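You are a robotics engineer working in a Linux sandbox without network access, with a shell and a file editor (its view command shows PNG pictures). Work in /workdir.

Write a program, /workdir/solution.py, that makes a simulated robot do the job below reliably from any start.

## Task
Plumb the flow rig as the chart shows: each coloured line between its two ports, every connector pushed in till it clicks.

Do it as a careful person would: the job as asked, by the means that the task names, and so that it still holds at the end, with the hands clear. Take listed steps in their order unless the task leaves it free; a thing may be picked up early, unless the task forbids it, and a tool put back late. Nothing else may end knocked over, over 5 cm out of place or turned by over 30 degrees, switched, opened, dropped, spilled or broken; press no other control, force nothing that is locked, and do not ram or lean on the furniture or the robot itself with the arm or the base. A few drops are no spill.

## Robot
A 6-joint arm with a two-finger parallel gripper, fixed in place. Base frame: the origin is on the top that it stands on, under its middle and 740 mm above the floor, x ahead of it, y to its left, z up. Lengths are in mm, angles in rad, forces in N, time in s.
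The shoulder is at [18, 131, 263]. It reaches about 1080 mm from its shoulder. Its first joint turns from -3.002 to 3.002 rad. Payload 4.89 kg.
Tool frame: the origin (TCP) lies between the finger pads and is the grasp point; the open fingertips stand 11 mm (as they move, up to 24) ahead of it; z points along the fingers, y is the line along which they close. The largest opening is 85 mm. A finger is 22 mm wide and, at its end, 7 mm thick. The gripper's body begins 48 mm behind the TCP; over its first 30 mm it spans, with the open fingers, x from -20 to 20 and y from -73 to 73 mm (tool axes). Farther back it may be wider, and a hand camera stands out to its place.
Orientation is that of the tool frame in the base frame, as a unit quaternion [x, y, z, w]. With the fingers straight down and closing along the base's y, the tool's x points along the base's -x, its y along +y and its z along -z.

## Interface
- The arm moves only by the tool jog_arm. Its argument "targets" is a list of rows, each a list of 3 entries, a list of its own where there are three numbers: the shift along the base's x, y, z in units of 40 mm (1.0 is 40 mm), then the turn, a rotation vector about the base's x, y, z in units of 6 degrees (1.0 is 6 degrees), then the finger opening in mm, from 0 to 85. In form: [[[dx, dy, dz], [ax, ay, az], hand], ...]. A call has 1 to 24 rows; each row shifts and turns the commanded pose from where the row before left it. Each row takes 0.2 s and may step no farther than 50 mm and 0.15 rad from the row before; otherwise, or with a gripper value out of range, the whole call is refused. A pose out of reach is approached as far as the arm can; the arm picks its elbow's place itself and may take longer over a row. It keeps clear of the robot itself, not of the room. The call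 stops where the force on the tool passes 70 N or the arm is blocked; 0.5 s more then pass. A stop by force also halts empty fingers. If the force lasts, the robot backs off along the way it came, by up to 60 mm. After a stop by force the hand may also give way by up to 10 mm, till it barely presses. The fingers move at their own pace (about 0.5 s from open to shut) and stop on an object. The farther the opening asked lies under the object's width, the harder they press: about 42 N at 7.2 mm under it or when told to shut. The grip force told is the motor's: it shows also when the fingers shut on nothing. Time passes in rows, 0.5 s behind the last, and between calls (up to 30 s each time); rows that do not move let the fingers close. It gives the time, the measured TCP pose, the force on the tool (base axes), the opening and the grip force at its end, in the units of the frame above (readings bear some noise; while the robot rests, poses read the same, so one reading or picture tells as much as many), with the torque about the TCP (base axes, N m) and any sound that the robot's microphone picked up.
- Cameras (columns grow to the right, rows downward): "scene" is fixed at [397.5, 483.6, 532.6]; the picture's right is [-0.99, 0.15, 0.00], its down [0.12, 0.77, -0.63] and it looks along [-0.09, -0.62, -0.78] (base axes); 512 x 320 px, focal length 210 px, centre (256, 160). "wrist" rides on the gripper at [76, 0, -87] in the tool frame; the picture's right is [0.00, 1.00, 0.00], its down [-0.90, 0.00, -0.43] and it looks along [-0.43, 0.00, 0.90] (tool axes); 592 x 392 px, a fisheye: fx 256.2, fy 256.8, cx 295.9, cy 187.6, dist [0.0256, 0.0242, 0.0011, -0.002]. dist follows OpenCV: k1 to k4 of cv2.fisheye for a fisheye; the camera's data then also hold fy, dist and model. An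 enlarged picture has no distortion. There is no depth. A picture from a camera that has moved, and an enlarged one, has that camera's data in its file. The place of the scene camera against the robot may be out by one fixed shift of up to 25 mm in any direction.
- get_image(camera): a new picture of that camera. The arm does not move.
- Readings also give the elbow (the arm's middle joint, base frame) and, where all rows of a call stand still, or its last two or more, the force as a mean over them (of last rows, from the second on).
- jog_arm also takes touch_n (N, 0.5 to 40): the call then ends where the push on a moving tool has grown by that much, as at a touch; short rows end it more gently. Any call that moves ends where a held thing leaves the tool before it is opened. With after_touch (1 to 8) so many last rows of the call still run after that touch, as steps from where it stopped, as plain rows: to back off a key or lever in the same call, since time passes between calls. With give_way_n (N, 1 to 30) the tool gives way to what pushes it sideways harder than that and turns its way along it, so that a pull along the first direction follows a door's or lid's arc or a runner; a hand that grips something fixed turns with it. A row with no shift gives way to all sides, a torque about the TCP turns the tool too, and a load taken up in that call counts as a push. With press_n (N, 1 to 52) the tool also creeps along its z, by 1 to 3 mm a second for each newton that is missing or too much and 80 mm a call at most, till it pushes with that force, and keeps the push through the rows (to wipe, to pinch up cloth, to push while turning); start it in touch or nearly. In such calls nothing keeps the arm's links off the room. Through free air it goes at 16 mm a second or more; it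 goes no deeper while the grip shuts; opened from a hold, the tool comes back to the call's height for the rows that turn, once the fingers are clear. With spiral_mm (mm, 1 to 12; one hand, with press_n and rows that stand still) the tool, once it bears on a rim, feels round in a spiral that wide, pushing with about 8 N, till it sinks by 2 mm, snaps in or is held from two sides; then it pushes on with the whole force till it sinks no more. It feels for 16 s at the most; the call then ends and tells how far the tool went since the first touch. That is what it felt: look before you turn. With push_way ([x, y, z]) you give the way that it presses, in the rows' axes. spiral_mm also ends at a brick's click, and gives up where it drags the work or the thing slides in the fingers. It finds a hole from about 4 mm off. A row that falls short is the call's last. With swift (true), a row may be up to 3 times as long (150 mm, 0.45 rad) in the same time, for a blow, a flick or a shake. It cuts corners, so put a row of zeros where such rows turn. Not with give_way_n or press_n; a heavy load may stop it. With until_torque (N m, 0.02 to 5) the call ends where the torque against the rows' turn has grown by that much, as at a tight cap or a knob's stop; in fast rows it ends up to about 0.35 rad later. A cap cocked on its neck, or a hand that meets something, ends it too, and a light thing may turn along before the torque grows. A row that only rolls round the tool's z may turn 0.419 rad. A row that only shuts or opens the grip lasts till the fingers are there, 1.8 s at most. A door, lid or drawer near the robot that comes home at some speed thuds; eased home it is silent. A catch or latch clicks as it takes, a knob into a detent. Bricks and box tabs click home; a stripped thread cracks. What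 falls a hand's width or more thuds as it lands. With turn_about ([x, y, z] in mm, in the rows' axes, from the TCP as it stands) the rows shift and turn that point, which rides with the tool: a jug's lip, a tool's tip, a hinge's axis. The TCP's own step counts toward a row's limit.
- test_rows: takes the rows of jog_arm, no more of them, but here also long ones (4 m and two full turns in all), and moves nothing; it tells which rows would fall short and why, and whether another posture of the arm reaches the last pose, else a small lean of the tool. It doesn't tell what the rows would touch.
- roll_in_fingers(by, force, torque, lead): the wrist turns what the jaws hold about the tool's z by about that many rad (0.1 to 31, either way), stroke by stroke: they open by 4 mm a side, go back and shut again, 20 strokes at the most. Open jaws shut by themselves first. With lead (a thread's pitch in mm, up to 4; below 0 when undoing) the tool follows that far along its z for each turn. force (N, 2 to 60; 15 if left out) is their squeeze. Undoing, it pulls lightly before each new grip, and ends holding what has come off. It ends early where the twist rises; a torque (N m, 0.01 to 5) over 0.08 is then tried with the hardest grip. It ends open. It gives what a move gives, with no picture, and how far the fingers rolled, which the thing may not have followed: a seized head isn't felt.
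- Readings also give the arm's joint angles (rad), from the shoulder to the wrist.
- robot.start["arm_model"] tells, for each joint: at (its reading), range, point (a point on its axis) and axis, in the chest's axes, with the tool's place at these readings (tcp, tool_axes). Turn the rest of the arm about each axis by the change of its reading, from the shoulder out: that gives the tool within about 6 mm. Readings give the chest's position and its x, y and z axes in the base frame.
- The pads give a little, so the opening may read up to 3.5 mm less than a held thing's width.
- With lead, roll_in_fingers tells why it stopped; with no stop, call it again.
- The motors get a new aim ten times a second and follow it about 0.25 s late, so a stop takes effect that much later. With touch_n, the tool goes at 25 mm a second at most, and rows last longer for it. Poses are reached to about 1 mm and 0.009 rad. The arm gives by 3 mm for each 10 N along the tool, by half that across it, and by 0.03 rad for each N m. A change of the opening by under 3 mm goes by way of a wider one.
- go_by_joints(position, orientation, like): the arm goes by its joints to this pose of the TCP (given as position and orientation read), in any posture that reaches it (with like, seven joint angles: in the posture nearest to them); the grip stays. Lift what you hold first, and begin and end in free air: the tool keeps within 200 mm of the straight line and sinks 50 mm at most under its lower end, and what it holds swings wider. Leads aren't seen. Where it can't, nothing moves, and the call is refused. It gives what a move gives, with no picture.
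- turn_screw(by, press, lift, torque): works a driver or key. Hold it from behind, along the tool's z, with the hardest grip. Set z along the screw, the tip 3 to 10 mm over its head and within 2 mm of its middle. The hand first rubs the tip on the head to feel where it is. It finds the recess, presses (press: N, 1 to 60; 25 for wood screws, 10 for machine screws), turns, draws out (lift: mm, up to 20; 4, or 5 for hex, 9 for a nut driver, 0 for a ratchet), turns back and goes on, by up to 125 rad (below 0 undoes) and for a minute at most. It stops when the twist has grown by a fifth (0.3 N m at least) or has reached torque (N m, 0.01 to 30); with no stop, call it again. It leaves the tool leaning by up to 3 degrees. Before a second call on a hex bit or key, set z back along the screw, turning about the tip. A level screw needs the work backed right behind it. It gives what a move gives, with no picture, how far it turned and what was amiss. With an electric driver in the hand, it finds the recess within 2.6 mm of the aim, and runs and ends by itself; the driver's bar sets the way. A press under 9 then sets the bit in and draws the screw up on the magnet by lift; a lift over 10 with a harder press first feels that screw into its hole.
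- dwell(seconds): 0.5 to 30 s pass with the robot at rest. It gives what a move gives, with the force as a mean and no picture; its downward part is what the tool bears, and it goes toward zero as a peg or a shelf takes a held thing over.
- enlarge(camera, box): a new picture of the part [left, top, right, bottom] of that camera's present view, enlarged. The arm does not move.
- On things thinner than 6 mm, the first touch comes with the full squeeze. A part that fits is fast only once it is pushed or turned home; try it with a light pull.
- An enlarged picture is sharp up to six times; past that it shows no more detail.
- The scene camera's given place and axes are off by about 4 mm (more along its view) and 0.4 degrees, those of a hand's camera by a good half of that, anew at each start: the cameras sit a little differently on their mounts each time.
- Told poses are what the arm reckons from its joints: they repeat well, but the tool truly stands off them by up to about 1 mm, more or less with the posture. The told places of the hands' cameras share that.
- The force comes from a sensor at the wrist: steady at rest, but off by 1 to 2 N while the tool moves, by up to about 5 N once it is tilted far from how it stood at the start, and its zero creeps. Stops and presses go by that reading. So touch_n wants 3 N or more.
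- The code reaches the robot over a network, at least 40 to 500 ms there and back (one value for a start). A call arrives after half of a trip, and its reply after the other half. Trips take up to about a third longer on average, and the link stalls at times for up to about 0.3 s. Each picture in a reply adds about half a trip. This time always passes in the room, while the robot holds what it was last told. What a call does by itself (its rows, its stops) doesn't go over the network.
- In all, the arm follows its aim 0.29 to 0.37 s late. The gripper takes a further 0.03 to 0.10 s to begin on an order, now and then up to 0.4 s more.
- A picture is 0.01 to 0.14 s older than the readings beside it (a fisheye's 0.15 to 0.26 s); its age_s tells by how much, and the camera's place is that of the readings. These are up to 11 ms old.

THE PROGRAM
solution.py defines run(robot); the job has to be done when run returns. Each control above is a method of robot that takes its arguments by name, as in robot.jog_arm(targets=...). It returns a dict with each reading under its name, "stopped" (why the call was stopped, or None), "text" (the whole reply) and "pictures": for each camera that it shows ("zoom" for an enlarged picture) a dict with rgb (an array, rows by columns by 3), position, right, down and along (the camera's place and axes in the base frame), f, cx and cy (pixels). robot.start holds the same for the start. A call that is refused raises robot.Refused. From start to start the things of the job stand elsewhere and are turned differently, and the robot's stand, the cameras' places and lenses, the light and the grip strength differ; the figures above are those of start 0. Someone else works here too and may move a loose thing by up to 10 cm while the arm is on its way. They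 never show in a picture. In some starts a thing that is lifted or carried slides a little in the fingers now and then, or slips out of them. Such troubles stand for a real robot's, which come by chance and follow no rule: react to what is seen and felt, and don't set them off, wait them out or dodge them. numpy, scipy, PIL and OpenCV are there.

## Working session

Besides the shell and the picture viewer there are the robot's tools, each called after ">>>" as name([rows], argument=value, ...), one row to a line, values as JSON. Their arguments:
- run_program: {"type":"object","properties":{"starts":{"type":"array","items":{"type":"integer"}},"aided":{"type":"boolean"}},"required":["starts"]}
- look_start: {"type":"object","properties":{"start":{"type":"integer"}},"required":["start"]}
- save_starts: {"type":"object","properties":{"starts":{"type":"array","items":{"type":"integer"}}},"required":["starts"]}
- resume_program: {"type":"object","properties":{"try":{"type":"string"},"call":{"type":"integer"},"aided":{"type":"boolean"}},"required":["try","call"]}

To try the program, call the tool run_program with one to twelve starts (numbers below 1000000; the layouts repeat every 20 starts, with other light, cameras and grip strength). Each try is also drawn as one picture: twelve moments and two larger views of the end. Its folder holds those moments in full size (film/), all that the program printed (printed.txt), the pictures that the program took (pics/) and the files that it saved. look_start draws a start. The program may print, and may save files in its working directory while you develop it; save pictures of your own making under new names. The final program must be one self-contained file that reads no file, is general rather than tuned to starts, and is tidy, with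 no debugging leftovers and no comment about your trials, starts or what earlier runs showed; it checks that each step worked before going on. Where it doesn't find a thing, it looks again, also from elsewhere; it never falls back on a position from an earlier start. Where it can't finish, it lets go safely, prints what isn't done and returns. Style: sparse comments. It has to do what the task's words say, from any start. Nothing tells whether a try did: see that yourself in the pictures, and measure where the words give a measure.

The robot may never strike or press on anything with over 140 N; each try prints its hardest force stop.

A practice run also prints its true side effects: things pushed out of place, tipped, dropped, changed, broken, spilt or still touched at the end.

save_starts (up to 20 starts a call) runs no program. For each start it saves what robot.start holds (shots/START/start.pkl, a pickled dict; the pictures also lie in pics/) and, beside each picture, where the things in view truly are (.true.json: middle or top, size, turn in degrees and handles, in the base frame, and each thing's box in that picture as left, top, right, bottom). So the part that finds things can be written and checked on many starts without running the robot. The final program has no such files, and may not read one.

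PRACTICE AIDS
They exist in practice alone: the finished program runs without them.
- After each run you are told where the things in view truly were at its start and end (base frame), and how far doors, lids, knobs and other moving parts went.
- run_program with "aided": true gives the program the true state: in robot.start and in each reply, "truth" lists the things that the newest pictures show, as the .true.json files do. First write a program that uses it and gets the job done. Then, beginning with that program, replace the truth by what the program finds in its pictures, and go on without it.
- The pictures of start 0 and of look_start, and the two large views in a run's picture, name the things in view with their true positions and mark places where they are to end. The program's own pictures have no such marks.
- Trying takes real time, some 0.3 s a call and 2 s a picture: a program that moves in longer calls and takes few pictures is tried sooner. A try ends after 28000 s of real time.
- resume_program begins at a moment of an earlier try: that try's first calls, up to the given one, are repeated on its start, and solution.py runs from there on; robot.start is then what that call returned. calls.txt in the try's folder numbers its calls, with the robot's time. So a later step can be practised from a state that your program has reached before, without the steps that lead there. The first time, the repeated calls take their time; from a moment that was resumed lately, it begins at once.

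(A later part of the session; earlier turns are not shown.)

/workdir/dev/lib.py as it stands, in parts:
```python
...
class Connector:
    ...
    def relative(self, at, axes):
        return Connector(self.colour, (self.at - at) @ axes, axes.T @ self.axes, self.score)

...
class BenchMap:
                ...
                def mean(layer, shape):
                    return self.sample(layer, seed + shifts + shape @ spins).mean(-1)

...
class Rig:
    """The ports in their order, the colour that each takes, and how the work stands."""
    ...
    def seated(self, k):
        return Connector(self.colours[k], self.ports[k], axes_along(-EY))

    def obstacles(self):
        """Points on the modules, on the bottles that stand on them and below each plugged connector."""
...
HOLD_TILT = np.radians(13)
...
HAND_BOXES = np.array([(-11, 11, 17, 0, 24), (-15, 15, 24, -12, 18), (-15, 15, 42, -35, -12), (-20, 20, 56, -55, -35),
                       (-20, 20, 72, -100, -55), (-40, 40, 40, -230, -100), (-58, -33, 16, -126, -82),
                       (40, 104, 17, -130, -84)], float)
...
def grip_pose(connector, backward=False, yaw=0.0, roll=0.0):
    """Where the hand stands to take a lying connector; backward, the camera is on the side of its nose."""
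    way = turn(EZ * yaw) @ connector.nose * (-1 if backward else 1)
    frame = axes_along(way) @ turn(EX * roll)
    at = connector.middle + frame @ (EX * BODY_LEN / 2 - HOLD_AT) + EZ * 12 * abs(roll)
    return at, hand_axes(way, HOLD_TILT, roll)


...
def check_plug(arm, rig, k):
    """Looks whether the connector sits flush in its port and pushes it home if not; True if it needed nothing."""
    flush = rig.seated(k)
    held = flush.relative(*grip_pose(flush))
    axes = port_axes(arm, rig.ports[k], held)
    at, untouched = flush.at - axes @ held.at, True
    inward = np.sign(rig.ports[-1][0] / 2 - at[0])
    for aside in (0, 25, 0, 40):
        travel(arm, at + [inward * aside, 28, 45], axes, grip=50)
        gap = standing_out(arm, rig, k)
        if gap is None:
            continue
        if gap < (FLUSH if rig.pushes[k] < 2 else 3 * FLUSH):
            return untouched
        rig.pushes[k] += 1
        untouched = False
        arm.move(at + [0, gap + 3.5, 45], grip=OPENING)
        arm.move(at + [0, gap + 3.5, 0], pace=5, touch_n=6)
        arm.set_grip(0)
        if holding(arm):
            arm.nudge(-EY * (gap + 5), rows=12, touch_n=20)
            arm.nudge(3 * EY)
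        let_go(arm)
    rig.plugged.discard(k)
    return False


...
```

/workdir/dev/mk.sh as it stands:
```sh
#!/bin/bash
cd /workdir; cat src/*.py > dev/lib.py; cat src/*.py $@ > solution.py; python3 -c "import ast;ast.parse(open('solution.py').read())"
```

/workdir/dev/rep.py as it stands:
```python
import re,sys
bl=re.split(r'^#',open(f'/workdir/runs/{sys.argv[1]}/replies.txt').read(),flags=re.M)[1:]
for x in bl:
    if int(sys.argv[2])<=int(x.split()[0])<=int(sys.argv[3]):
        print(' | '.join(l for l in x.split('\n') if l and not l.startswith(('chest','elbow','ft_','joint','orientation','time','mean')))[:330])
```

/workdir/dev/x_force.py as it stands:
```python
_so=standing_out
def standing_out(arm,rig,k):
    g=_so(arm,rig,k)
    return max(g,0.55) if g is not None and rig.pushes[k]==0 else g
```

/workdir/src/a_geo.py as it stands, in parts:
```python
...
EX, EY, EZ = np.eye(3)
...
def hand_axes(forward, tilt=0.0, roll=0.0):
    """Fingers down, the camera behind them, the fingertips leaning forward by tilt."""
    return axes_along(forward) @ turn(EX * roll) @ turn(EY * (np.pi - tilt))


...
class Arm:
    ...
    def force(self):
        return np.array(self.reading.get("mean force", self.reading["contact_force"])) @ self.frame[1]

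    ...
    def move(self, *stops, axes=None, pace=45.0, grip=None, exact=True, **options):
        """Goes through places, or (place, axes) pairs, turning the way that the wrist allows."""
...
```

>>> run_program(starts=[115,103,108,106,112,107,102,116], aided=false)

```text
start 115: the program ran to its end; ended at 981 s after 577 calls; force stops 0; side effects: none; picture: runs/028_start115/film.png
truly, at the start (base frame, mm): blue line middle [179.0, 575.0, 6.0]; blue luer connector middle [245.0, 500.0, 6.0], turned -145.0 degrees; blue luer connector middle [209.0, 475.0, 6.0], turned -145.0 degrees; red line middle [65.0, 399.0, 3.0]; red luer connector middle [106.0, 305.0, 6.0], turned -169.0 degrees; red luer connector middle [63.0, 296.0, 6.0], turned -169.0 degrees; yellow line middle [152.0, 669.0, 3.0]; yellow luer connector middle [238.0, 612.0, 6.0], turned -136.0 degrees; yellow luer connector middle [207.0, 581.0, 6.0], turned -136.0 degrees; green line middle [61.0, 567.0, 3.0]; green luer connector middle [161.0, 542.0, 6.0], turned -116.0 degrees; green luer connector middle [141.0, 503.0, 6.0], turned -116.0 degrees; plumbing chart middle [432.0, 243.0, 193.0], turned -133.0 degrees
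truly, at the end (base frame, mm): blue line middle [312.0, 613.0, 23.0]; blue luer connector middle [423.0, 595.0, 45.0], turned -135.0 degrees; blue luer connector middle [321.0, 493.0, 45.0], turned -135.0 degrees; red line middle [271.0, 573.0, 22.0]; red luer connector middle [388.0, 560.0, 45.0], turned -135.0 degrees; red luer connector middle [285.0, 457.0, 45.0], turned -135.0 degrees; yellow line middle [150.0, 457.0, 23.0]; yellow luer connector middle [250.0, 422.0, 45.0], turned -135.0 degrees; yellow luer connector middle [183.0, 355.0, 45.0], turned -135.0 degrees; green line middle [43.0, 350.0, 22.0]; green luer connector middle [147.0, 320.0, 44.0], turned -135.0 degrees; green luer connector middle [73.0, 245.0, 45.0], turned -135.0 degrees; plumbing chart middle [432.0, 243.0, 193.0], turned -133.0 degrees
Looking again: stopped in row 7: the held thing left the tool; the commanded pose is now the measured one
All lines are plugged as the chart shows.

start 103: the program ran to its end; ended at 835 s after 517 calls; force stops 0; side effects: none; picture: runs/028_start103/film.png
truly, at the start (base frame, mm): blue line middle [816.0, 50.0, 3.0]; red line middle [463.0, 10.0, 3.0]; red luer connector middle [514.0, -79.0, 6.0], turned -162.0 degrees; red luer connector middle [472.0, -92.0, 6.0], turned -162.0 degrees; yellow line middle [964.0, 64.0, 3.0]; yellow luer connector middle [964.0, -39.0, 6.0], turned 168.0 degrees; yellow luer connector middle [921.0, -29.0, 6.0], turned 168.0 degrees; green line middle [658.0, 38.0, 3.0]; green luer connector middle [707.0, -53.0, 6.0], turned -164.0 degrees; green luer connector middle [664.0, -65.0, 6.0], turned -164.0 degrees
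truly, at the end (base frame, mm): blue line middle [898.0, -37.0, 24.0]; blue luer connector middle [970.0, -129.0, 45.0], turned 180.0 degrees; blue luer connector middle [825.0, -129.0, 45.0], turned 180.0 degrees; red line middle [848.0, -36.0, 24.0]; red luer connector middle [920.0, -129.0, 45.0], turned -180.0 degrees; red luer connector middle [775.0, -129.0, 45.0], turned -180.0 degrees; yellow line middle [678.0, -33.0, 23.0]; yellow luer connector middle [725.0, -129.0, 45.0], turned -180.0 degrees; yellow luer connector middle [630.0, -129.0, 45.0], turned -180.0 degrees; green line middle [528.0, -33.0, 24.0]; green luer connector middle [580.0, -129.0, 45.0], turned -180.0 degrees; green luer connector middle [475.0, -128.0, 44.0], turned -180.0 degrees; plumbing chart middle [766.0, -378.0, 193.0], turned 177.0 degrees
Looking again: stopped in row 8: the held thing left the tool; the commanded pose is now the measured one
All lines are plugged as the chart shows.

start 108: the program ran to its end; ended at 961 s after 518 calls; force stops 0; side effects: none; picture: runs/028_start108/film.png
truly, at the start (base frame, mm): blue line middle [168.0, 552.0, 3.0]; blue luer connector middle [266.0, 524.0, 6.0], turned -119.0 degrees; blue luer connector middle [245.0, 485.0, 6.0], turned -119.0 degrees; red line middle [21.0, 475.0, 3.0]; red luer connector middle [91.0, 401.0, 6.0], turned -148.0 degrees; red luer connector middle [59.0, 380.0, 6.0], turned -147.0 degrees; yellow line middle [237.0, 630.0, 3.0]; yellow luer connector middle [337.0, 607.0, 6.0], turned -115.0 degrees; yellow luer connector middle [318.0, 568.0, 6.0], turned -115.0 degrees; green line middle [88.0, 537.0, 5.0]; green luer connector middle [173.0, 489.0, 7.0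], turned 66.0 degrees; green luer connector middle [148.0, 457.0, 6.0], turned 33.0 degrees; plumbing chart middle [392.0, 204.0, 193.0], turned -133.0 degrees
truly, at the end (base frame, mm): blue line middle [307.0, 609.0, 24.0]; blue luer connector middle [423.0, 595.0, 45.0], turned -135.0 degrees; blue luer connector middle [321.0, 493.0, 45.0], turned -135.0 degrees; red line middle [273.0, 575.0, 24.0]; red luer connector middle [388.0, 560.0, 45.0], turned -135.0 degrees; red luer connector middle [285.0, 457.0, 45.0], turned -135.0 degrees; yellow line middle [150.0, 457.0, 23.0]; yellow luer connector middle [250.0, 422.0, 45.0], turned -135.0 degrees; yellow luer connector middle [183.0, 355.0, 45.0], turned -135.0 degrees; green line middle [48.0, 342.0, 29.0]; green luer connector middle [73.0, 245.0, 45.0], turned 45.0 degrees; plumbing chart middle [392.0, 204.0, 193.0], turned -133.0 degrees
Looking again: stopped in row 7: the held thing left the tool; the commanded pose is now the measured one
All lines are plugged as the chart shows.

start 106: the program ran to its end; ended at 839 s after 494 calls; force stops 0; side effects: none; picture: runs/028_start106/film.png
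truly, at the start (base frame, mm): blue line middle [767.0, 28.0, 3.0]; blue luer connector middle [791.0, -71.0, 6.0], turned -179.0 degrees; blue luer connector middle [747.0, -72.0, 6.0], turned -179.0 degrees; red line middle [563.0, 103.0, 4.0]; red luer connector middle [566.0, 1.0, 6.0], turned 6.0 degrees; red luer connector middle [531.0, 14.0, 7.0], turned -29.0 degrees; yellow line middle [842.0, 32.0, 3.0]; yellow luer connector middle [900.0, -53.0, 6.0], turned -158.0 degrees; yellow luer connector middle [859.0, -69.0, 6.0], turned -158.0 degrees; green line middle [639.0, 54.0, 3.0]; plumbing chart middle [666.0, -387.0, 193.0], turned 179.0 degrees
truly, at the end (base frame, mm): blue line middle [898.0, -37.0, 24.0]; blue luer connector middle [970.0, -129.0, 45.0], turned -180.0 degrees; blue luer connector middle [825.0, -128.0, 45.0], turned -180.0 degrees; red line middle [850.0, -37.0, 27.0]; red luer connector middle [775.0, -128.0, 45.0], turned 0.0 degrees; red luer connector middle [920.0, -129.0, 45.0], turned 0.0 degrees; yellow line middle [678.0, -33.0, 23.0]; yellow luer connector middle [725.0, -128.0, 45.0], turned 180.0 degrees; yellow luer connector middle [630.0, -128.0, 45.0], turned 180.0 degrees; green line middle [527.0, -32.0, 25.0]; green luer connector middle [580.0, -129.0, 45.0], turned -180.0 degrees; green luer connector middle [475.0, -128.0, 45.0], turned 180.0 degrees; plumbing chart middle [666.0, -387.0, 193.0], turned 179.0 degrees
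Looking again: stopped in row 7: the held thing left the tool; the commanded pose is now the measured one
All lines are plugged as the chart shows.

start 112: the program ran to its end; ended at 804 s after 494 calls; force stops 0; side effects: none; picture: runs/028_start112/film.png
truly, at the start (base frame, mm): blue line middle [878.0, 11.0, 8.0]; blue luer connector middle [831.0, -72.0, 6.0], turned -22.0 degrees; blue luer connector middle [800.0, -52.0, 6.0], turned -56.0 degrees; red line middle [549.0, 97.0, 3.0]; red luer connector middle [579.0, -1.0, 6.0], turned -175.0 degrees; red luer connector middle [536.0, -5.0, 6.0], turned -175.0 degrees; yellow line middle [918.0, 106.0, 3.0]; yellow luer connector middle [932.0, 1.0, 6.0], turned 177.0 degrees; yellow luer connector middle [884.0, 10.0, 6.0], turned 172.0 degrees; green line middle [661.0, 0.0, 3.0]; green luer connector middle [656.0, -103.0, 6.0], turned 165.0 degrees; green luer connector middle [614.0, -91.0, 6.0], turned 165.0 degrees
truly, at the end (base frame, mm): blue line middle [898.0, -37.0, 25.0]; blue luer connector middle [825.0, -129.0, 45.0], turned 0.0 degrees; blue luer connector middle [970.0, -129.0, 45.0], turned 0.0 degrees; red line middle [848.0, -36.0, 24.0]; red luer connector middle [920.0, -128.0, 45.0], turned -180.0 degrees; red luer connector middle [775.0, -129.0, 45.0], turned 180.0 degrees; yellow line middle [677.0, -33.0, 23.0]; yellow luer connector middle [725.0, -128.0, 45.0], turned -180.0 degrees; yellow luer connector middle [630.0, -129.0, 45.0], turned 180.0 degrees; green line middle [527.0, -32.0, 25.0]; green luer connector middle [580.0, -128.0, 45.0], turned 180.0 degrees; green luer connector middle [475.0, -129.0, 45.0], turned -180.0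 degrees; plumbing chart middle [723.0, -382.0, 193.0], turned -180.0 degrees
All lines are plugged as the chart shows.

start 107: the program ran to its end; ended at 770 s after 481 calls; force stops 0; side effects: none; picture: runs/028_start107/film.png
truly, at the start (base frame, mm): blue line middle [172.0, 533.0, 3.0]; blue luer connector middle [277.0, 547.0, 6.0], turned -95.0 degrees; blue luer connector middle [265.0, 489.0, 6.0], turned -100.0 degrees; red line middle [33.0, 385.0, 3.0]; red luer connector middle [78.0, 292.0, 6.0], turned -166.0 degrees; red luer connector middle [35.0, 282.0, 6.0], turned -166.0 degrees; yellow line middle [247.0, 693.0, 3.0]; yellow luer connector middle [348.0, 676.0, 6.0], turned -112.0 degrees; yellow luer connector middle [332.0, 635.0, 6.0], turned -112.0 degrees; green line middle [145.0, 550.0, 5.0]; green luer connector middle [195.0, 460.0, 6.0], turned -159.0 degrees; green luer connector middle [150.0, 447.0, 6.0], turned -169.0 degrees
truly, at the end (base frame, mm): blue line middle [307.0, 609.0, 24.0]; blue luer connector middle [423.0, 595.0, 45.0], turned -135.0 degrees; blue luer connector middle [321.0, 493.0, 45.0], turned -135.0 degrees; red line middle [272.0, 575.0, 24.0]; red luer connector middle [388.0, 560.0, 45.0], turned -135.0 degrees; red luer connector middle [285.0, 457.0, 45.0], turned -135.0 degrees; yellow line middle [149.0, 457.0, 23.0]; yellow luer connector middle [250.0, 422.0, 45.0], turned -135.0 degrees; yellow luer connector middle [183.0, 355.0, 45.0], turned -135.0 degrees; green line middle [42.0, 349.0, 25.0]; green luer connector middle [73.0, 245.0, 45.0], turned -135.0 degrees; plumbing chart middle [421.0, 248.0, 193.0], turned -140.0 degrees
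All lines are plugged as the chart shows.

start 102: the program ran to its end; ended at 1012 s after 517 calls; force stops 0; side effects: none; picture: runs/028_start102/film.png
truly, at the start (base frame, mm): blue line middle [209.0, 607.0, 3.0]; blue luer connector middle [296.0, 554.0, 6.0], turned -134.0 degrees; blue luer connector middle [265.0, 522.0, 6.0], turned -134.0 degrees; red line middle [43.0, 468.0, 3.0]; red luer connector middle [87.0, 375.0, 6.0], turned -166.0 degrees; red luer connector middle [45.0, 365.0, 6.0], turned -166.0 degrees; yellow line middle [192.0, 691.0, 3.0]; yellow luer connector middle [292.0, 665.0, 6.0], turned -117.0 degrees; yellow luer connector middle [272.0, 626.0, 6.0], turned -117.0 degrees; green line middle [128.0, 577.0, 3.0]; green luer connector middle [168.0, 482.0, 6.0], turned -170.0 degrees; green luer connector middle [124.0, 474.0, 6.0], turned -170.0 degrees; plumbing chart middle [427.0, 261.0, 193.0], turned -137.0 degrees
truly, at the end (base frame, mm): blue line middle [307.0, 609.0, 24.0]; blue luer connector middle [423.0, 595.0, 45.0], turned -135.0 degrees; blue luer connector middle [321.0, 493.0, 45.0], turned -135.0 degrees; red line middle [273.0, 575.0, 24.0]; red luer connector middle [388.0, 560.0, 45.0], turned -135.0 degrees; red luer connector middle [285.0, 457.0, 45.0], turned -135.0 degrees; yellow line middle [151.0, 457.0, 22.0]; yellow luer connector middle [250.0, 422.0, 45.0], turned -135.0 degrees; yellow luer connector middle [183.0, 355.0, 45.0], turned -135.0 degrees; green line middle [42.0, 350.0, 25.0]; green luer connector middle [73.0, 245.0, 45.0], turned -135.0 degrees; plumbing chart middle [427.0, 261.0, 193.0], turned -137.0 degrees
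Looking again: stopped in row 8: the held thing left the tool; the commanded pose is now the measured one
All lines are plugged as the chart shows.

start 116: the program ran to its end; ended at 815 s after 478 calls; force stops 0; side effects: none; picture: runs/028_start116/film.png
truly, at the start (base frame, mm): blue line middle [751.0, 73.0, 3.0]; blue luer connector middle [796.0, -19.0, 6.0], turned -166.0 degrees; blue luer connector middle [754.0, -29.0, 6.0], turned -166.0 degrees; red line middle [551.0, 35.0, 3.0]; red luer connector middle [597.0, -57.0, 6.0], turned -166.0 degrees; red luer connector middle [554.0, -68.0, 6.0], turned -166.0 degrees; yellow line middle [833.0, 29.0, 3.0]; yellow luer connector middle [875.0, -64.0, 6.0], turned -168.0 degrees; yellow luer connector middle [833.0, -73.0, 6.0], turned -168.0 degrees; green line middle [689.0, 52.0, 3.0]; green luer connector middle [712.0, -48.0, 6.0], turned -180.0 degrees; green luer connector middle [668.0, -49.0, 6.0], turned -180.0 degrees; plumbing chart middle [744.0, -411.0, 193.0], turned 176.0 degrees
truly, at the end (base frame, mm): blue line middle [898.0, -37.0, 24.0]; blue luer connector middle [970.0, -129.0, 45.0], turned -180.0 degrees; blue luer connector middle [825.0, -129.0, 45.0], turned 180.0 degrees; red line middle [848.0, -36.0, 24.0]; red luer connector middle [920.0, -128.0, 45.0], turned -180.0 degrees; red luer connector middle [775.0, -129.0, 45.0], turned 180.0 degrees; yellow line middle [679.0, -33.0, 23.0]; yellow luer connector middle [725.0, -128.0, 45.0], turned 180.0 degrees; yellow luer connector middle [630.0, -128.0, 45.0], turned 180.0 degrees; green line middle [527.0, -32.0, 25.0]; green luer connector middle [580.0, -129.0, 45.0], turned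 180.0 degrees; green luer connector middle [475.0, -129.0, 45.0], turned 180.0 degrees; plumbing chart middle [744.0, -411.0, 193.0], turned 176.0 degrees
All lines are plugged as the chart shows.
```

```bash
cd /workdir && for d in runs/028_*; do echo $d; python3 - $d <<'E'
import sys,re,collections
g=collections.defaultdict(list)
for l in open(sys.argv[1]+'/debug.txt'):
    m=re.search(r'flush (\d) (\S+)',l)
    if m: g[int(m[1])].append(m[2])
print(' | '.join(','.join(g[k]) for k in sorted(g)))
E
grep -c pop $d/replies.txt; done; python3 - <<'E'
import re,glob,numpy as np
F=[]
for f in glob.glob('/workdir/runs/028_*/replies.txt'):
    bl=re.split(r'^#',open(f).read(),flags=re.M)[1:]
    for i,b in enumerate(bl):
        if "'touch_n': 20" in b:
            F.append([np.linalg.norm(eval(re.search(r'contact_force: (\[.*?\])',x)[1])) for x in bl[i-2:i+2]])
print(len(F),np.percentile(F,[0,50,100],axis=0).round(1))
E
```

```text
runs/028_start102
0.12,0.16,0.15 | 0.14,0.14,0.12 | 0.11,0.08,0.06 | 0.11,0.09,0.09 | 0.06,0.06,0.06 | 0.14,0.1,0.1 | 0.17,0.09,0.08 | 0.14,0.1,0.09
0
runs/028_start103
0.68,0.7,0.59,0.58 | 0.14,0.16,0.17 | 0.27,0.08,0.07 | 0.36,0.16,0.14 | 0.11,0.11,0.1 | 0.19,0.11,0.12 | 0.87,0.33,0.32 | 0.16,0.15,0.14
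0
runs/028_start106
0.12,0.11,0.1 | 0.12,0.6,0.14,0.13 | 0.08,0.11,0.09 | 0.54,0.35,0.35 | 0.17,0.12,0.12 | 0.12,0.13,0.12 | 0.14,0.14,0.13 | 0.18,0.13,0.12
0
runs/028_start107
0.3,0.24,0.24 | 0.14,0.14,0.14 | 0.11,0.07,0.08 | 0.1,0.08,0.08 | 0.06,0.07,0.08 | 0.13,0.12,0.13 | 0.63,0.46,0.46 | 0.24,0.18,0.19
0
runs/028_start108
0.16,0.11,0.11 | 0.12,0.11,0.12 | 0.08,0.06,0.07 | 0.11,0.07,0.05 | 0.08,0.06,0.04 | 0.11,0.08,0.08 | 0.1,0.09,0.11 | 0.12,0.08,0.08
0
runs/028_start112
0.18,0.15,0.12 | 0.5,0.35,0.33 | 0.15,0.11,0.09 | 0.48,0.23,0.24 | 0.16,0.1,0.09 | 0.16,0.12,0.14 | 0.11,0.1,0.09 | 0.21,0.16,0.14
0
runs/028_start115
0.22,0.19,0.17 | 0.14,0.58,0.74,0.74 | 0.12,0.16,0.15 | 0.92,0.52,0.3,0.31 | 0.65,0.41,0.42 | 0.5,0.43,0.45 | 6.1,8.46,9.4,None,0.06,0.07 | 0.15,0.16,0.18
0
runs/028_start116
0.15,0.15,0.14 | 0.14,0.14,0.11 | 0.13,0.12,0.12 | 0.12,0.1,0.1 | 0.12,0.1,0.09 | 0.18,0.11,0.11 | 0.13,0.09,0.08 | 0.14,0.1,0.1
0
68 [[ 0.2  0.3  2.4  3.7]
 [ 1.1  1.7 15.3  7.7]
 [ 2.6  5.6 20.8 12. ]]
```

```bash
cd /workdir && cp dev/solution_v026.py solution.py; grep -n -B9 -A14 'flush 6 6.1' runs/028_start115/debug.txt; n=$(grep 'flush 6 6.1' runs/028_start115/debug.txt | sed 's/.*#\([0-9]*\)\].*/\1/'); python3 dev/rep.py 028_start115 $((n-20)) $((n+20)) | cut -c1-250
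```

```text
72-[546s #330] map10 R(-44,105,-91d) R(-102,102,-103d)
73-[546s #330] pick R(-44,105,-91d) 
74-[552s #334]  close R(-44,104,-91d) z 6.4 pitch -2 fit 0.97 (False, 0, 0)
75-[562s #338]  low [0.5 0.1 2.6] [-1.4  1.2  0.9]
76-[564s #340]  held [ 2.1 -0.1 -3. ] pitch 2.0 fit 0.90 gap 12.1 t 98
77-[564s #340] lay_out [314.8  25.  410. ]
78-[578s #343] plug 6
79-[590s #350]  feel [-0.1 -0.   0.6] [ 0.6 -0.1 -2.6] pitch 2.3 fit 1.00 t 101
80-[602s #357]  depth 11.8 [] [  0.1 -11.9   1.9]
81:[608s #361]  flush 6 6.1
82-[625s #370]  flush 6 8.46
83-[636s #377]  flush 6 9.4
84-[648s #384]  flush 6 None
85-[648s #384]  check 6 False False t 109
86-[658s #392] map11 R(341,102,-130d)
87-[658s #392] pick R(341,102,-130d) 
88-[664s #396]  close R(342,102,-130d) z 6.6 pitch -2 fit 0.96 (False, 0, 0)
89-[674s #400]  low [ 0.2 -0.2  1.9] [-1.4  1.6  0.6]
90-[675s #402]  held [ 1.  -0.3 -2.2] pitch 0.6 fit 0.76 gap 11.5 t 112
91-[675s #402] lay_out [430.1  25.  410. ]
92-[690s #405] plug 4
93-[702s #412]  feel [-0.5 -0.   0.3] [ 1.1 -0.  -1.3] pitch 5.5 fit 1.00 t 115
94-[714s #419]  depth 9.8 ['snap'] [-0.3 -9.7  1.4]
95-[727s #429] map12 R(455,107,-42d)
341 jog_arm {'rows': 19, 'sum': [28.7, -28.6, 380.9], 'grip': 0.0} | position: [0.2, 256.1, 409.6] | contact_force: [-2.2, 0.9, 1.8] | finger_gap: 12.1 | grip_force: 20.8
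342 jog_arm {'rows': 22, 'sum': [285.4, 222.3, 0.4], 'grip': 0.0} | position: [285.2, 478.3, 409.2] | contact_force: [-2.1, -0.4, 0.8] | finger_gap: 12.1 | grip_force: 20.7
343 jog_arm {'rows': 18, 'sum': [14.1, 169.8, -219.2], 'grip': 0.0} | position: [299.2, 648.2, 190.8] | contact_force: [-2.1, 0.0, 1.0] | finger_gap: 11.5 | grip_force: 21.0
344 jog_arm {'rows': 7, 'sum': [28.4, -28.3, -75.8], 'grip': 0.0} | position: [327.9, 620.0, 114.4] | contact_force: [-2.0, 0.7, 0.7] | finger_gap: 11.5 | grip_force: 20.7
345 jog_arm {'rows': 7, 'sum': [33.9, -34.0, -52.1], 'grip': 0.0} | position: [362.1, 586.2, 62.7] | contact_force: [-2.4, 0.1, 0.9] | finger_gap: 11.5 | grip_force: 20.4
347 jog_arm {'touch_n': 5, 'rows': 4, 'sum': [8.1, -8.6, -0.5], 'grip': 0.0} | position: [369.8, 577.6, 62.5] | contact_force: [-1.8, 0.3, 0.8] | finger_gap: 11.5 | grip_force: 20.7
348 jog_arm {'touch_n': 3.5, 'rows': 24, 'sum': [9.2, -9.2, 0.0], 'grip': 0.0} | position: [375.4, 572.2, 62.1] | contact_force: [-2.5, 1.0, 0.8] | finger_gap: 11.5 | grip_force: 20.9 | stopped in row 18: the force on the tool changed by as much as w
350 jog_arm {'rows': 1, 'sum': [-2.8, 2.8, 0.0], 'grip': 0.0} | position: [372.5, 574.5, 61.8] | contact_force: [-1.8, 0.2, 0.7] | finger_gap: 11.5 | grip_force: 20.7
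351 jog_arm {'rows': 4, 'sum': [-5.0, 5.3, 6.8], 'grip': 0.0} | position: [367.6, 579.8, 69.2] | contact_force: [-1.4, -0.3, 0.3] | finger_gap: 11.5 | grip_force: 20.9
352 jog_arm {'rows': 4, 'sum': [3.5, -3.5, -0.3], 'grip': 0.0} | position: [371.2, 576.5, 69.1] | contact_force: [-1.9, 0.2, 0.4] | finger_gap: 11.5 | grip_force: 20.9
353 jog_arm {'rows': 4, 'sum': [2.0, -2.2, -0.3], 'grip': 0.0} | position: [373.4, 575.0, 68.7] | contact_force: [-1.7, 0.3, 0.7] | finger_gap: 11.5 | grip_force: 21.3
354 jog_arm {'rows': 4, 'sum': [1.4, -2.0, -0.0], 'grip': 0.0} | position: [373.9, 572.8, 68.6] | contact_force: [-1.5, 0.4, 0.8] | finger_gap: 11.5 | grip_force: 20.8
355 jog_arm {'rows': 6, 'sum': [3.2, -3.2, 0.0], 'grip': 0.0} | position: [376.8, 570.3, 68.7] | contact_force: [-4.0, 2.9, 1.1] | finger_gap: 11.2 | grip_force: 20.5
356 jog_arm {'touch_n': 18, 'rows': 12, 'sum': [7.4, -7.4, 0.0], 'grip': 0.0} | position: [383.8, 563.9, 70.5] | contact_force: [-4.3, 2.5, 5.5] | finger_gap: 0.0 | grip_force: 10.9
357 jog_arm {'rows': 3, 'sum': [-0.3, 0.3, 0.0], 'grip': 0.0} | position: [383.8, 563.8, 70.5] | contact_force: [-4.1, 2.3, 5.5] | finger_gap: 0.0 | grip_force: 10.9
358 jog_arm {'rows': 3, 'sum': [0.0, 0.0, 0.0], 'grip': 22.0} | position: [383.8, 563.8, 70.7] | contact_force: [-1.8, 0.3, 0.8] | finger_gap: 22.0 | grip_force: 0.1
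359 jog_arm {'rows': 5, 'sum': [0.0, 0.0, 35.0], 'grip': 22.0} | position: [384.0, 562.6, 103.7] | contact_force: [-2.2, 0.0, 0.5] | finger_gap: 22.0 | grip_force: 0.0
360 jog_arm {'rows': 5, 'sum': [-22.2, 23.1, 6.6], 'grip': 50.0} | position: [362.4, 585.7, 110.1] | contact_force: [-1.8, -0.1, 1.1] | finger_gap: 49.9 | grip_force: 0.2
362 jog_arm {'rows': 3, 'sum': [12.5, -13.0, 0.2], 'grip': 19.0} | position: [374.6, 573.0, 110.5] | contact_force: [-2.0, 0.4, 1.2] | finger_gap: 18.9 | grip_force: 0.0
363 jog_arm {'touch_n': 6, 'rows': 12, 'sum': [0.3, -0.3, -45.2], 'grip': 19.0} | position: [374.8, 573.5, 64.6] | contact_force: [-1.9, 0.2, 1.0] | finger_gap: 18.9 | grip_force: 0.0
364 jog_arm {'rows': 3, 'sum': [0.0, 0.0, 0.0], 'grip': 0.0} | position: [374.7, 573.5, 64.7] | contact_force: [-2.1, 0.4, 1.2] | finger_gap: 10.8 | grip_force: 21.1
365 jog_arm {'touch_n': 20, 'rows': 14, 'sum': [7.9, -7.8, 0.0], 'grip': 0.0} | position: [382.3, 565.6, 68.8] | contact_force: [-6.2, 3.6, 6.6] | finger_gap: 0.0 | grip_force: 11.0
366 jog_arm {'rows': 3, 'sum': [-2.1, 2.1, 0.0], 'grip': 0.0} | position: [382.0, 566.7, 68.0] | contact_force: [-2.2, 0.2, 6.4] | finger_gap: 0.0 | grip_force: 11.1
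367 jog_arm {'rows': 3, 'sum': [0.0, 0.0, 0.0], 'grip': 22.0} | position: [381.6, 566.6, 69.1] | contact_force: [-2.0, 0.3, 0.8] | finger_gap: 22.0 | grip_force: 0.0
368 jog_arm {'rows': 5, 'sum': [0.0, 0.0, 35.0], 'grip': 22.0} | position: [380.9, 566.5, 100.6] | contact_force: [-1.9, 0.5, 0.5] | finger_gap: 22.0 | grip_force: 0.2
369 jog_arm {'rows': 5, 'sum': [-36.7, 1.5, 9.7], 'grip': 50.0} | position: [344.2, 568.1, 110.1] | contact_force: [-1.8, 0.2, 0.8] | finger_gap: 49.9 | grip_force: 0.1
371 jog_arm {'rows': 3, 'sum': [29.0, 6.3, 0.2], 'grip': 19.0} | position: [373.1, 574.2, 110.0] | contact_force: [-2.3, 0.3, 0.8] | finger_gap: 18.9 | grip_force: 0.0
372 jog_arm {'touch_n': 6, 'rows': 11, 'sum': [0.1, 0.2, -44.7], 'grip': 19.0} | position: [373.2, 574.5, 65.4] | contact_force: [-1.9, 0.4, 0.9] | finger_gap: 18.9 | grip_force: 0.0
373 jog_arm {'rows': 3, 'sum': [0.0, 0.0, 0.0], 'grip': 0.0} | position: [373.2, 574.5, 65.6] | contact_force: [-2.2, 0.4, 1.3] | finger_gap: 0.0 | grip_force: 10.9
374 jog_arm {'rows': 3, 'sum': [0.0, 0.0, 0.0], 'grip': 22.0} | position: [373.2, 574.5, 65.6] | contact_force: [-1.9, 0.3, 0.7] | finger_gap: 22.0 | grip_force: 0.0
375 jog_arm {'rows': 5, 'sum': [0.0, 0.0, 35.0], 'grip': 22.0} | position: [373.1, 574.4, 100.8] | contact_force: [-2.0, -0.1, 0.5] | finger_gap: 22.0 | grip_force: 0.0
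376 jog_arm {'rows': 5, 'sum': [-11.3, 11.3, 9.5], 'grip': 50.0} | position: [361.6, 585.4, 109.4] | contact_force: [-1.5, 0.4, 1.4] | finger_gap: 49.9 | grip_force: 0.0
378 jog_arm {'rows': 3, 'sum': [11.0, -10.3, 0.9], 'grip': 19.0} | position: [372.4, 575.2, 110.6] | contact_force: [-2.2, 0.3, 0.9] | finger_gap: 18.9 | grip_force: 0.1
379 jog_arm {'touch_n': 6, 'rows': 12, 'sum': [0.2, -0.1, -45.3], 'grip': 19.0} | position: [372.6, 575.8, 65.6] | contact_force: [-1.9, 0.3, 1.2] | finger_gap: 18.9 | grip_force: 0.0
380 jog_arm {'rows': 3, 'sum': [0.0, 0.0, 0.0], 'grip': 0.0} | position: [372.6, 575.8, 65.7] | contact_force: [-1.7, 0.3, 1.5] | finger_gap: 0.0 | grip_force: 17.0
381 jog_arm {'rows': 3, 'sum': [0.0, 0.0, 0.0], 'grip': 22.0} | position: [372.6, 575.8, 65.7] | contact_force: [-1.7, 0.1, 1.1] | finger_gap: 22.0 | grip_force: 0.0
```

```bash
cd /workdir && cat dev/low.py; cat > dev/hold.py <<'E'
import re,glob,sys,numpy as np
rows=[]
for run in sys.argv[1:]:
  for d in sorted(glob.glob(f'/workdir/runs/{run}_start*'),key=lambda d:int(d.split('start')[1])):
    bl={int(x.split()[0]):x for x in re.split(r'^#',open(d+'/replies.txt').read(),flags=re.M)[1:]}
    L=open(d+'/debug.txt').read().split('\n'); out=[];G=[]
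    for i,l in enumerate(L):
        m=re.search(r'#(\d+)\]  low \[(.*?)\]',l)
        if m and 'held' in L[i+1]:
            n=int(m[1]); low=float(m[2].split()[2]); hz=float(re.search(r'held \[(.*?)\]',L[i+1])[1].split()[2])
            g=float(re.search(r'grip_force: (\S+)',bl[n+1])[1]); G.append(g)
            nxt=' '.join(L[i+2:i+5]); slip='left the tool' in nxt.split('map')[0]
            out.append(f'{low:.1f}/{hz:.1f}'+('S' if slip else ''))
            rows.append((low,hz,g,slip))
    print(run,d.split('start')[1],f'grip {min(G):.0f}-{max(G):.0f}',' '.join(out))
R=np.array(rows); print(len(R),np.percentile(R[:,:2],[0,10,50,90,100],axis=0).T.round(1)); print('slips',R[R[:,3]>0].round(1).tolist())
E
python3 dev/hold.py 024 028
```

```text
import re,glob,sys,numpy as np
rows=[]
for f in sorted(glob.glob(f'runs/{sys.argv[1]}_start*/replies.txt')):
    bl=re.split(r'^#',open(f).read(),flags=re.M)[1:]
    g=lambda b,k:eval(re.search(k+r': (.*)',b).group(1))
    for i,b in enumerate(bl[:-3]):
        h=b.split('\n')[0]
        if "'touch_n': 5," in h and "'rows': 22" in h and "'grip': 19" in h:
            j=i+1
            while j<len(bl) and "'grip': 19" in bl[j].split('\n')[0]: j+=1
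            if "'grip': 0.0" not in bl[j].split('\n')[0]: continue
            z=[g(x,'position')[2] for x in (b,bl[j-1],bl[j])]
            rows.append(('changed by as much' in b,z[0],g(b,'contact_force')[2],z[1]-z[0],z[2]-z[1],g(bl[j],'contact_force')[2],g(bl[j],'finger_gap'),j-i-1))
r=np.array(rows,float); np.set_printoptions(suppress=True,precision=1,linewidth=200)
print(len(r),'touched',r[:,0].mean())
for m,n in ((r[:,6]>8,'conn'),(r[:,6]<8,'tube')):
    print(n,m.sum()); print(np.percentile(r[m],[0,5,25,50,75,95,100],axis=0))
024 1 grip 43-44 1.7/-2.0 2.1/-2.4 1.7/-1.7 1.0/-1.4 1.7/-2.1 0.3/-0.2 1.9/-1.9 1.5/-1.7 0.5/-0.7 1.5/-1.6 -1.3/1.6 1.3/-1.5 1.8/-2.1
024 5 grip 24-25 0.8/-1.7 1.6/-2.0 2.9/-3.3 2.4/-2.5 0.4/-0.5 1.7/-1.8 -0.1/0.2 2.1/-5.0 -0.6/0.8
024 6 grip 20-21 1.7/-1.7 0.9/-0.8 2.9/-3.3 2.4/-2.8 0.7/-0.7S 1.1/-1.1 2.0/-2.0S 1.8/-1.9 1.6/-1.8S 1.5/-1.9 1.6/-1.9 1.3/-1.6 -0.6/0.6 2.1/-2.3 0.6/-0.4 0.8/-0.8 -0.3/0.4S 0.3/-0.3
024 7 grip 35-36 -0.6/0.7 1.8/-2.1 0.6/-0.7 -0.7/0.8 1.3/-1.5 0.6/-0.6 2.2/-2.3 1.1/-1.6 2.0/-2.1 1.5/-1.5 0.9/-0.9 1.9/-2.1 0.6/-0.5 2.4/-2.5
024 9 grip 43-44 2.7/-2.9 1.1/-1.0 0.6/-0.6 1.1/-1.1 2.3/-2.5 -0.3/-0.7 0.7/-0.7 -0.2/0.3 -0.2/-0.1 -0.4/0.4 -0.2/0.1 1.2/-1.4 1.3/-1.3 0.2/-0.3
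024 11 grip 32-33 1.4/-1.4 0.1/-0.2 -1.1/1.3 -0.2/0.2 -0.6/0.7 0.8/-0.7 0.6/-0.9 0.2/-0.2 0.7/-1.9 -0.0/0.0 1.8/-2.0 0.5/-0.5
024 12 grip 41-41 0.4/-0.7 1.2/-1.3 1.3/-1.3 1.2/-1.5 1.9/-2.1 1.2/-1.4 1.1/-1.4 -0.4/0.4 1.0/-1.1 -0.0/-0.1 4.1/-4.4
024 13 grip 22-23 2.6/-2.8 1.9/-2.1 3.3/-3.7 1.6/-2.0 2.0/-2.5 1.3/-1.1 1.2/-1.2 2.5/-2.9 2.1/-2.4 2.3/-2.5 2.0/-2.4 -0.3/0.2
024 16 grip 42-44 2.6/-2.8 1.9/-2.0 0.8/-0.9 1.2/-1.2 1.8/-1.9 2.0/-2.5 1.1/-1.4 0.9/-0.9 2.1/-2.2 -0.1/-0.0 1.5/-1.5 1.3/-1.2
024 17 grip 36-37 2.0/-2.2 2.4/-2.7 1.6/-1.9 2.4/-5.4 2.3/-2.4 1.8/-2.0 1.4/-1.7 0.0/-0.2 2.5/-3.0 0.7/-1.1 1.9/-2.0 1.3/-1.7 -0.6/0.8 0.5/-0.5
024 18 grip 44-45 2.2/-2.4 1.1/-1.1 2.2/-2.4 1.4/-1.5 1.4/-1.4 -1.2/1.4 1.7/-1.9 0.7/-0.9 1.6/-1.8 0.0/-1.5 2.0/-2.2
024 19 grip 43-44 0.6/-0.6 1.6/-2.0 0.6/-0.7 0.5/-0.4 2.7/-3.0 0.7/-0.6 2.5/-2.9 0.1/0.1 1.4/-1.6 0.0/-0.9 0.1/-1.1 0.6/-0.6 0.3/-0.3 0.0/-0.3
028 102 grip 42-43 2.2/-2.5 2.1/-2.4 1.8/-2.0 1.1/-1.4 1.7/-1.9 1.7/-2.0S -0.9/1.0 1.0/-1.1 0.5/-0.6 2.8/-3.2 1.5/-1.7
028 103 grip 23-24 1.4/-1.5 1.4/-1.5 1.0/-1.0 2.6/-2.8 -0.6/0.8 1.1/-1.3 1.3/-2.0 0.4/-0.6 2.6/-3.0S 1.7/-1.8 0.9/-1.0
028 106 grip 43-44 0.9/-0.8 2.0/-2.3 0.8/-1.0 0.9/-0.9 1.1/-1.2 2.4/-2.7 1.4/-1.6 1.2/-1.3 0.5/-0.4S 2.2/-2.4
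028 107 grip 21-22 1.2/-1.4 2.1/-2.4 1.0/-1.1 1.9/-2.2 1.9/-2.1 1.3/-1.5 0.8/-0.7 1.3/-1.5 1.4/-1.4 1.2/-1.2
028 108 grip 27-27 1.9/-2.9 1.7/-1.9 1.7/-2.4 1.2/-1.4 2.0/-2.3 1.4/-1.6S 2.0/-2.3 0.7/-0.8 1.1/-1.1 0.7/-1.7 1.9/-2.2
028 112 grip 34-34 1.8/-1.9 1.8/-2.2 1.3/-1.3 1.0/-1.0 3.3/-3.6 -0.2/0.4 1.0/-1.1 2.3/-2.6 1.5/-1.5 0.9/-0.9
028 115 grip 20-21 2.2/-2.4 0.8/-1.5S 1.6/-1.7 2.3/-2.6 1.2/-1.4 1.5/-2.7 0.6/-0.7 0.1/-0.0 0.5/-0.4 2.6/-3.0 1.9/-2.2 -1.8/2.1
028 116 grip 37-38 2.0/-2.3 1.6/-1.8 2.2/-2.3 2.5/-3.0 1.4/-1.4 2.3/-2.7 1.0/-1.0 0.2/-0.5 2.3/-2.4 1.1/-1.1
239 [[-1.8 -0.   1.3  2.3  4.1]
 [-5.4 -2.7 -1.5  0.   2.1]]
slips [[0.7, -0.7, 20.6, 1.0], [2.0, -2.0, 21.0, 1.0], [1.6, -1.8, 20.9, 1.0], [-0.3, 0.4, 21.1, 1.0], [1.7, -2.0, 42.6, 1.0], [2.6, -3.0, 23.8, 1.0], [0.5, -0.4, 44.1, 1.0], [1.4, -1.6, 26.7, 1.0], [0.8, -1.5, 20.9, 1.0]]
```

```bash
cd /workdir && python3 dev/low.py 028; python3 dev/low.py 024; python3 dev/rep.py 028_start115 335 339 | cut -c1-220;  python3 - <<'E'
import re,glob,numpy as np
rows=[]
for f in sorted(glob.glob('runs/02[348]_start*/replies.txt')):
    bl=re.split(r'^#',open(f).read(),flags=re.M)[1:]
    g=lambda b,k:eval(re.search(k+r': (.*)',b).group(1))
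    for i,b in enumerate(bl[:-3]):
        h=b.split('\n')[0]
        if "'touch_n': 5," in h and "'rows': 22" in h and "'grip': 19" in h:
            j=i+1
            while j<len(bl) and "'grip': 19" in bl[j].split('\n')[0]: j+=1
            if "'grip': 0.0" not in bl[j].split('\n')[0] or g(bl[j],'finger_gap')<8: continue
            cmd=eval(re.search(r"'sum': (\[.*?\])",bl[i+1])[1])[2]
            rows.append((g(b,'contact_force')[2]-g(bl[i-1],'contact_force')[2],cmd,g(bl[i+1],'position')[2]-g(b,'position')[2],g(bl[j-1],'position')[2]-g(b,'position')[2],g(bl[j],'contact_force')[2]-g(bl[i-1],'contact_force')[2],j-i-1))
r=np.array(rows);np.set_printoptions(suppress=True,precision=1,linewidth=200)
print('Ftouch cmd rise1 riseAll Fshut n')
for lo,hi in ((-9,.5),(.5,1.5),(1.5,3),(3,5),(5,8),(8,99)):
    m=(r[:,0]>=lo)&(r[:,0]<hi)
    if m.any(): print(lo,hi,m.sum(),r[m].mean(0),r[m].std(0))
for lo,hi in ((-9,.9),(.9,1.2),(1.2,1.6),(1.6,2.2),(2.2,3),(3,99)):
    m=(r[:,3]>=lo)&(r[:,3]<hi)
    if m.any(): print('rise',lo,hi,m.sum(),np.percentile(r[m,4],[50,90,100]))
E
```

```text
87 touched 0.7701149425287356
conn 85
[[ 0.  24.8 -0.5  0.9 -0.1 -1.3 11.5  1. ]
 [ 0.  25.5  0.5  1.  -0.1 -0.9 11.5  1. ]
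 [ 1.  25.7  1.   1.1 -0.1  0.1 11.6  1. ]
 [ 1.  25.9  1.3  1.6  0.   0.3 12.   1. ]
 [ 1.  26.1  1.9  2.1  0.   0.8 12.   1. ]
 [ 1.  26.3  4.   3.   0.4  1.2 12.1  2.8]
 [ 1.  26.4  4.3  3.3  0.9  2.8 12.1  3. ]]
tube 2
[[ 1.  24.2  0.7  1.   0.   0.1  3.2  1. ]
 [ 1.  24.2  0.7  1.   0.   0.1  3.2  1. ]
 [ 1.  24.2  0.8  1.   0.   0.2  3.2  1. ]
 [ 1.  24.3  0.8  1.   0.1  0.2  3.2  1. ]
 [ 1.  24.3  0.9  1.   0.1  0.3  3.2  1. ]
 [ 1.  24.4  1.   1.   0.1  0.4  3.2  1. ]
 [ 1.  24.4  1.   1.   0.1  0.4  3.2  1. ]]
178 touched 0.651685393258427
conn 154
[[ 0.  24.2 -0.6  0.9 -0.2 -0.8 11.5  1. ]
 [ 0.  24.7  0.3  1.  -0.1 -0.6 11.5  1. ]
 [ 0.  25.4  0.7  1.1 -0.1 -0.3 11.7  1. ]
 [ 1.  25.8  1.2  1.7  0.   0.1 12.   1. ]
 [ 1.  26.1  2.6  2.   0.   0.4 12.   2. ]
 [ 1.  27.   4.   2.9  0.2  0.8 12.1  3. ]
 [ 1.  28.8  4.6  3.3  1.1  1.6 12.1  3. ]]
tube 24
[[ 0.  22.7  0.1  1.  -0.3 -0.2  2.   1. ]
 [ 1.  23.5  0.3  1.  -0.3 -0.2  2.   1. ]
 [ 1.  23.9  0.6  1.1  0.   0.   2.4  1. ]
 [ 1.  24.2  0.9  1.3  0.   0.3  2.7  1. ]
 [ 1.  24.4  1.4  2.   0.   0.5  3.2  2. ]
 [ 1.  24.7  1.9  2.4  0.1  1.   3.3  2. ]
 [ 1.  26.7  3.2  2.4  0.8  1.3  3.3  2. ]]
335 jog_arm {'rows': 3, 'sum': [20.7, 18.5, -24.9], 'grip': 19.0} | position: [-27.7, 283.3, 71.2] | contact_force: [-2.0, 0.2, 1.1] | finger_gap: 19.2 | grip_force: 0.0
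336 jog_arm {'rows': 4, 'sum': [-0.3, 1.1, -28.7], 'grip': 19.0} | position: [-28.2, 284.8, 42.7] | contact_force: [-1.6, -0.1, 1.3] | finger_gap: 19.2 | grip_force: 0.0
337 jog_arm {'touch_n': 5, 'rows': 22, 'sum': [0.2, -0.4, -18.6], 'grip': 19.0} | position: [-28.1, 284.8, 25.8] | contact_force: [-2.0, 0.1, 1.8] | finger_gap: 19.2 | grip_force: 0.0 | stopped in row 22: the force on th
338 jog_arm {'rows': 3, 'sum': [0.0, 0.0, 3.3], 'grip': 19.0} | position: [-27.7, 284.8, 29.1] | contact_force: [-1.9, -0.1, 1.0] | finger_gap: 19.2 | grip_force: 0.0
339 jog_arm {'rows': 3, 'sum': [0.0, 0.0, 0.0], 'grip': 0.0} | position: [-27.7, 284.8, 29.1] | contact_force: [-1.9, 0.2, 0.8] | finger_gap: 12.1 | grip_force: 21.1
Ftouch cmd rise1 riseAll Fshut n
-9 0.5 66 [ 0.2  1.7  1.4  1.7 -0.4  1.2] [0.2 0.6 0.8 0.7 0.4 0.5]
0.5 1.5 103 [ 0.8  1.9  1.7  1.8 -0.1  1.2] [0.2 0.6 0.8 0.7 0.4 0.4]
1.5 3 39 [ 2.4  2.   0.8  1.6 -0.1  1.9] [0.4 0.1 0.5 0.4 0.5 0.8]
3 5 30 [ 3.8  2.4  0.7  1.5 -0.   1.9] [0.6 0.2 0.4 0.4 0.5 0.7]
5 8 1 [5.1 2.7 1.  1.  0.  1. ] [0. 0. 0. 0. 0. 0.]
rise -9 0.9 1 [-0.5 -0.5 -0.5]
rise 0.9 1.2 81 [-0.3  0.3  1. ]
rise 1.2 1.6 27 [-0.2  0.3  0.7]
rise 1.6 2.2 93 [-0.2  0.4  1.1]
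rise 2.2 3 24 [-0.3  0.3  0.5]
rise 3 99 13 [-0.3  0.1  0.2]
```

```bash
cd /workdir && python3 - <<'E'
def sub(path, pairs):
    s=open(path).read()
    for a,b in pairs:
        assert s.count(a)==1,(path,a,s.count(a))
        s=s.replace(a,b)
    open(path,'w').write(s)
sub('src/a_geo.py',[("""np.array(self.reading.get("mean force", self.reading["contact_force"])) @ self.frame[1]""","""np.array(self.reading["contact_force"]) @ self.frame[1]""")])
sub('src/d_hand.py',[("arm.move(at + [0, gap + 3.5, 0], pace=5, touch_n=6)","arm.move(at + [0, gap + 3.5, -4], pace=5, touch_n=6)")])
E
dev/mk.sh; cp dev/solution_v026.py solution.py; python3 - <<'E'
import sys; sys.path.insert(0,'dev')
from lib import *
rig=Rig([np.array([x,0,45.]) for x in [0,105,155,250,300,350,445,495]],'green green yellow yellow red blue red blue'.split())
def clear(at,axes):
    x,y,z=((rig.obstacles()-at)@axes).T[:,:,None]
    x0,x1,half,z0,z1=HAND_BOXES.T
    d=np.sqrt(np.maximum(0,np.maximum(x0-x,x-x1))**2+np.maximum(0,abs(y)-half)**2+np.maximum(0,np.maximum(z0-z,z-z1))**2)
    return d.min(0).round(1)
flush=rig.seated(3); held=flush.relative(*grip_pose(flush))
for roll in (0,0.3):
    axes=hand_axes(-EY,HOLD_TILT,roll); at=flush.at-axes@held.at
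    for off in ([0,0,0],[0,3.5,0],[0,3.5,-4],[0,1.5,-4]): print(roll,off,clear(at+off,axes))
E
```

```text
0 [0, 0, 0] [ 3.8  0.7  6.7 15.2 31.6 29.6  7.3 90.2]
0 [0, 3.5, 0] [ 7.2  3.5 10.2 17.1 35.1 33.  10.7 93.1]
0 [0, 3.5, -4] [ 6.   4.1 10.8 14.2 32.6 32.1 11.6 91.2]
0 [0, 1.5, -4] [ 4.   2.1  8.9 12.7 31.8 30.1  9.7 89.4]
0.3 [0, 0, 0] [ 2.6  0.3  6.7  7.  14.2 26.2  7.4 85.7]
0.3 [0, 3.5, 0] [ 6.   3.5 10.2 10.5 17.2 29.2  9.1 88.8]
0.3 [0, 3.5, -4] [ 6.   3.6 10.2 10.5 15.7 27.5  5.9 87.1]
0.3 [0, 1.5, -4] [ 4.   1.6  8.2  8.5 13.8 25.6  4.8 85.3]
```

```bash
cd /workdir && dev/mk.sh dev/x_log.py dev/x_dbg.py dev/x_force.py; cat > dev/fl.py <<'E'
import sys,re,collections,glob
for d in sorted(glob.glob(f'/workdir/runs/{sys.argv[1]}_start*')):
    g=collections.defaultdict(list)
    for l in open(d+'/debug.txt'):
        m=re.search(r'flush (\d) (\S+)',l)
        if m: g[int(m[1])].append(m[2])
    print(d.split('start')[1],' | '.join(','.join(g[k]) for k in sorted(g)),'pops',open(d+'/replies.txt').read().count('pop'))
E
```

```text
(no output)
```

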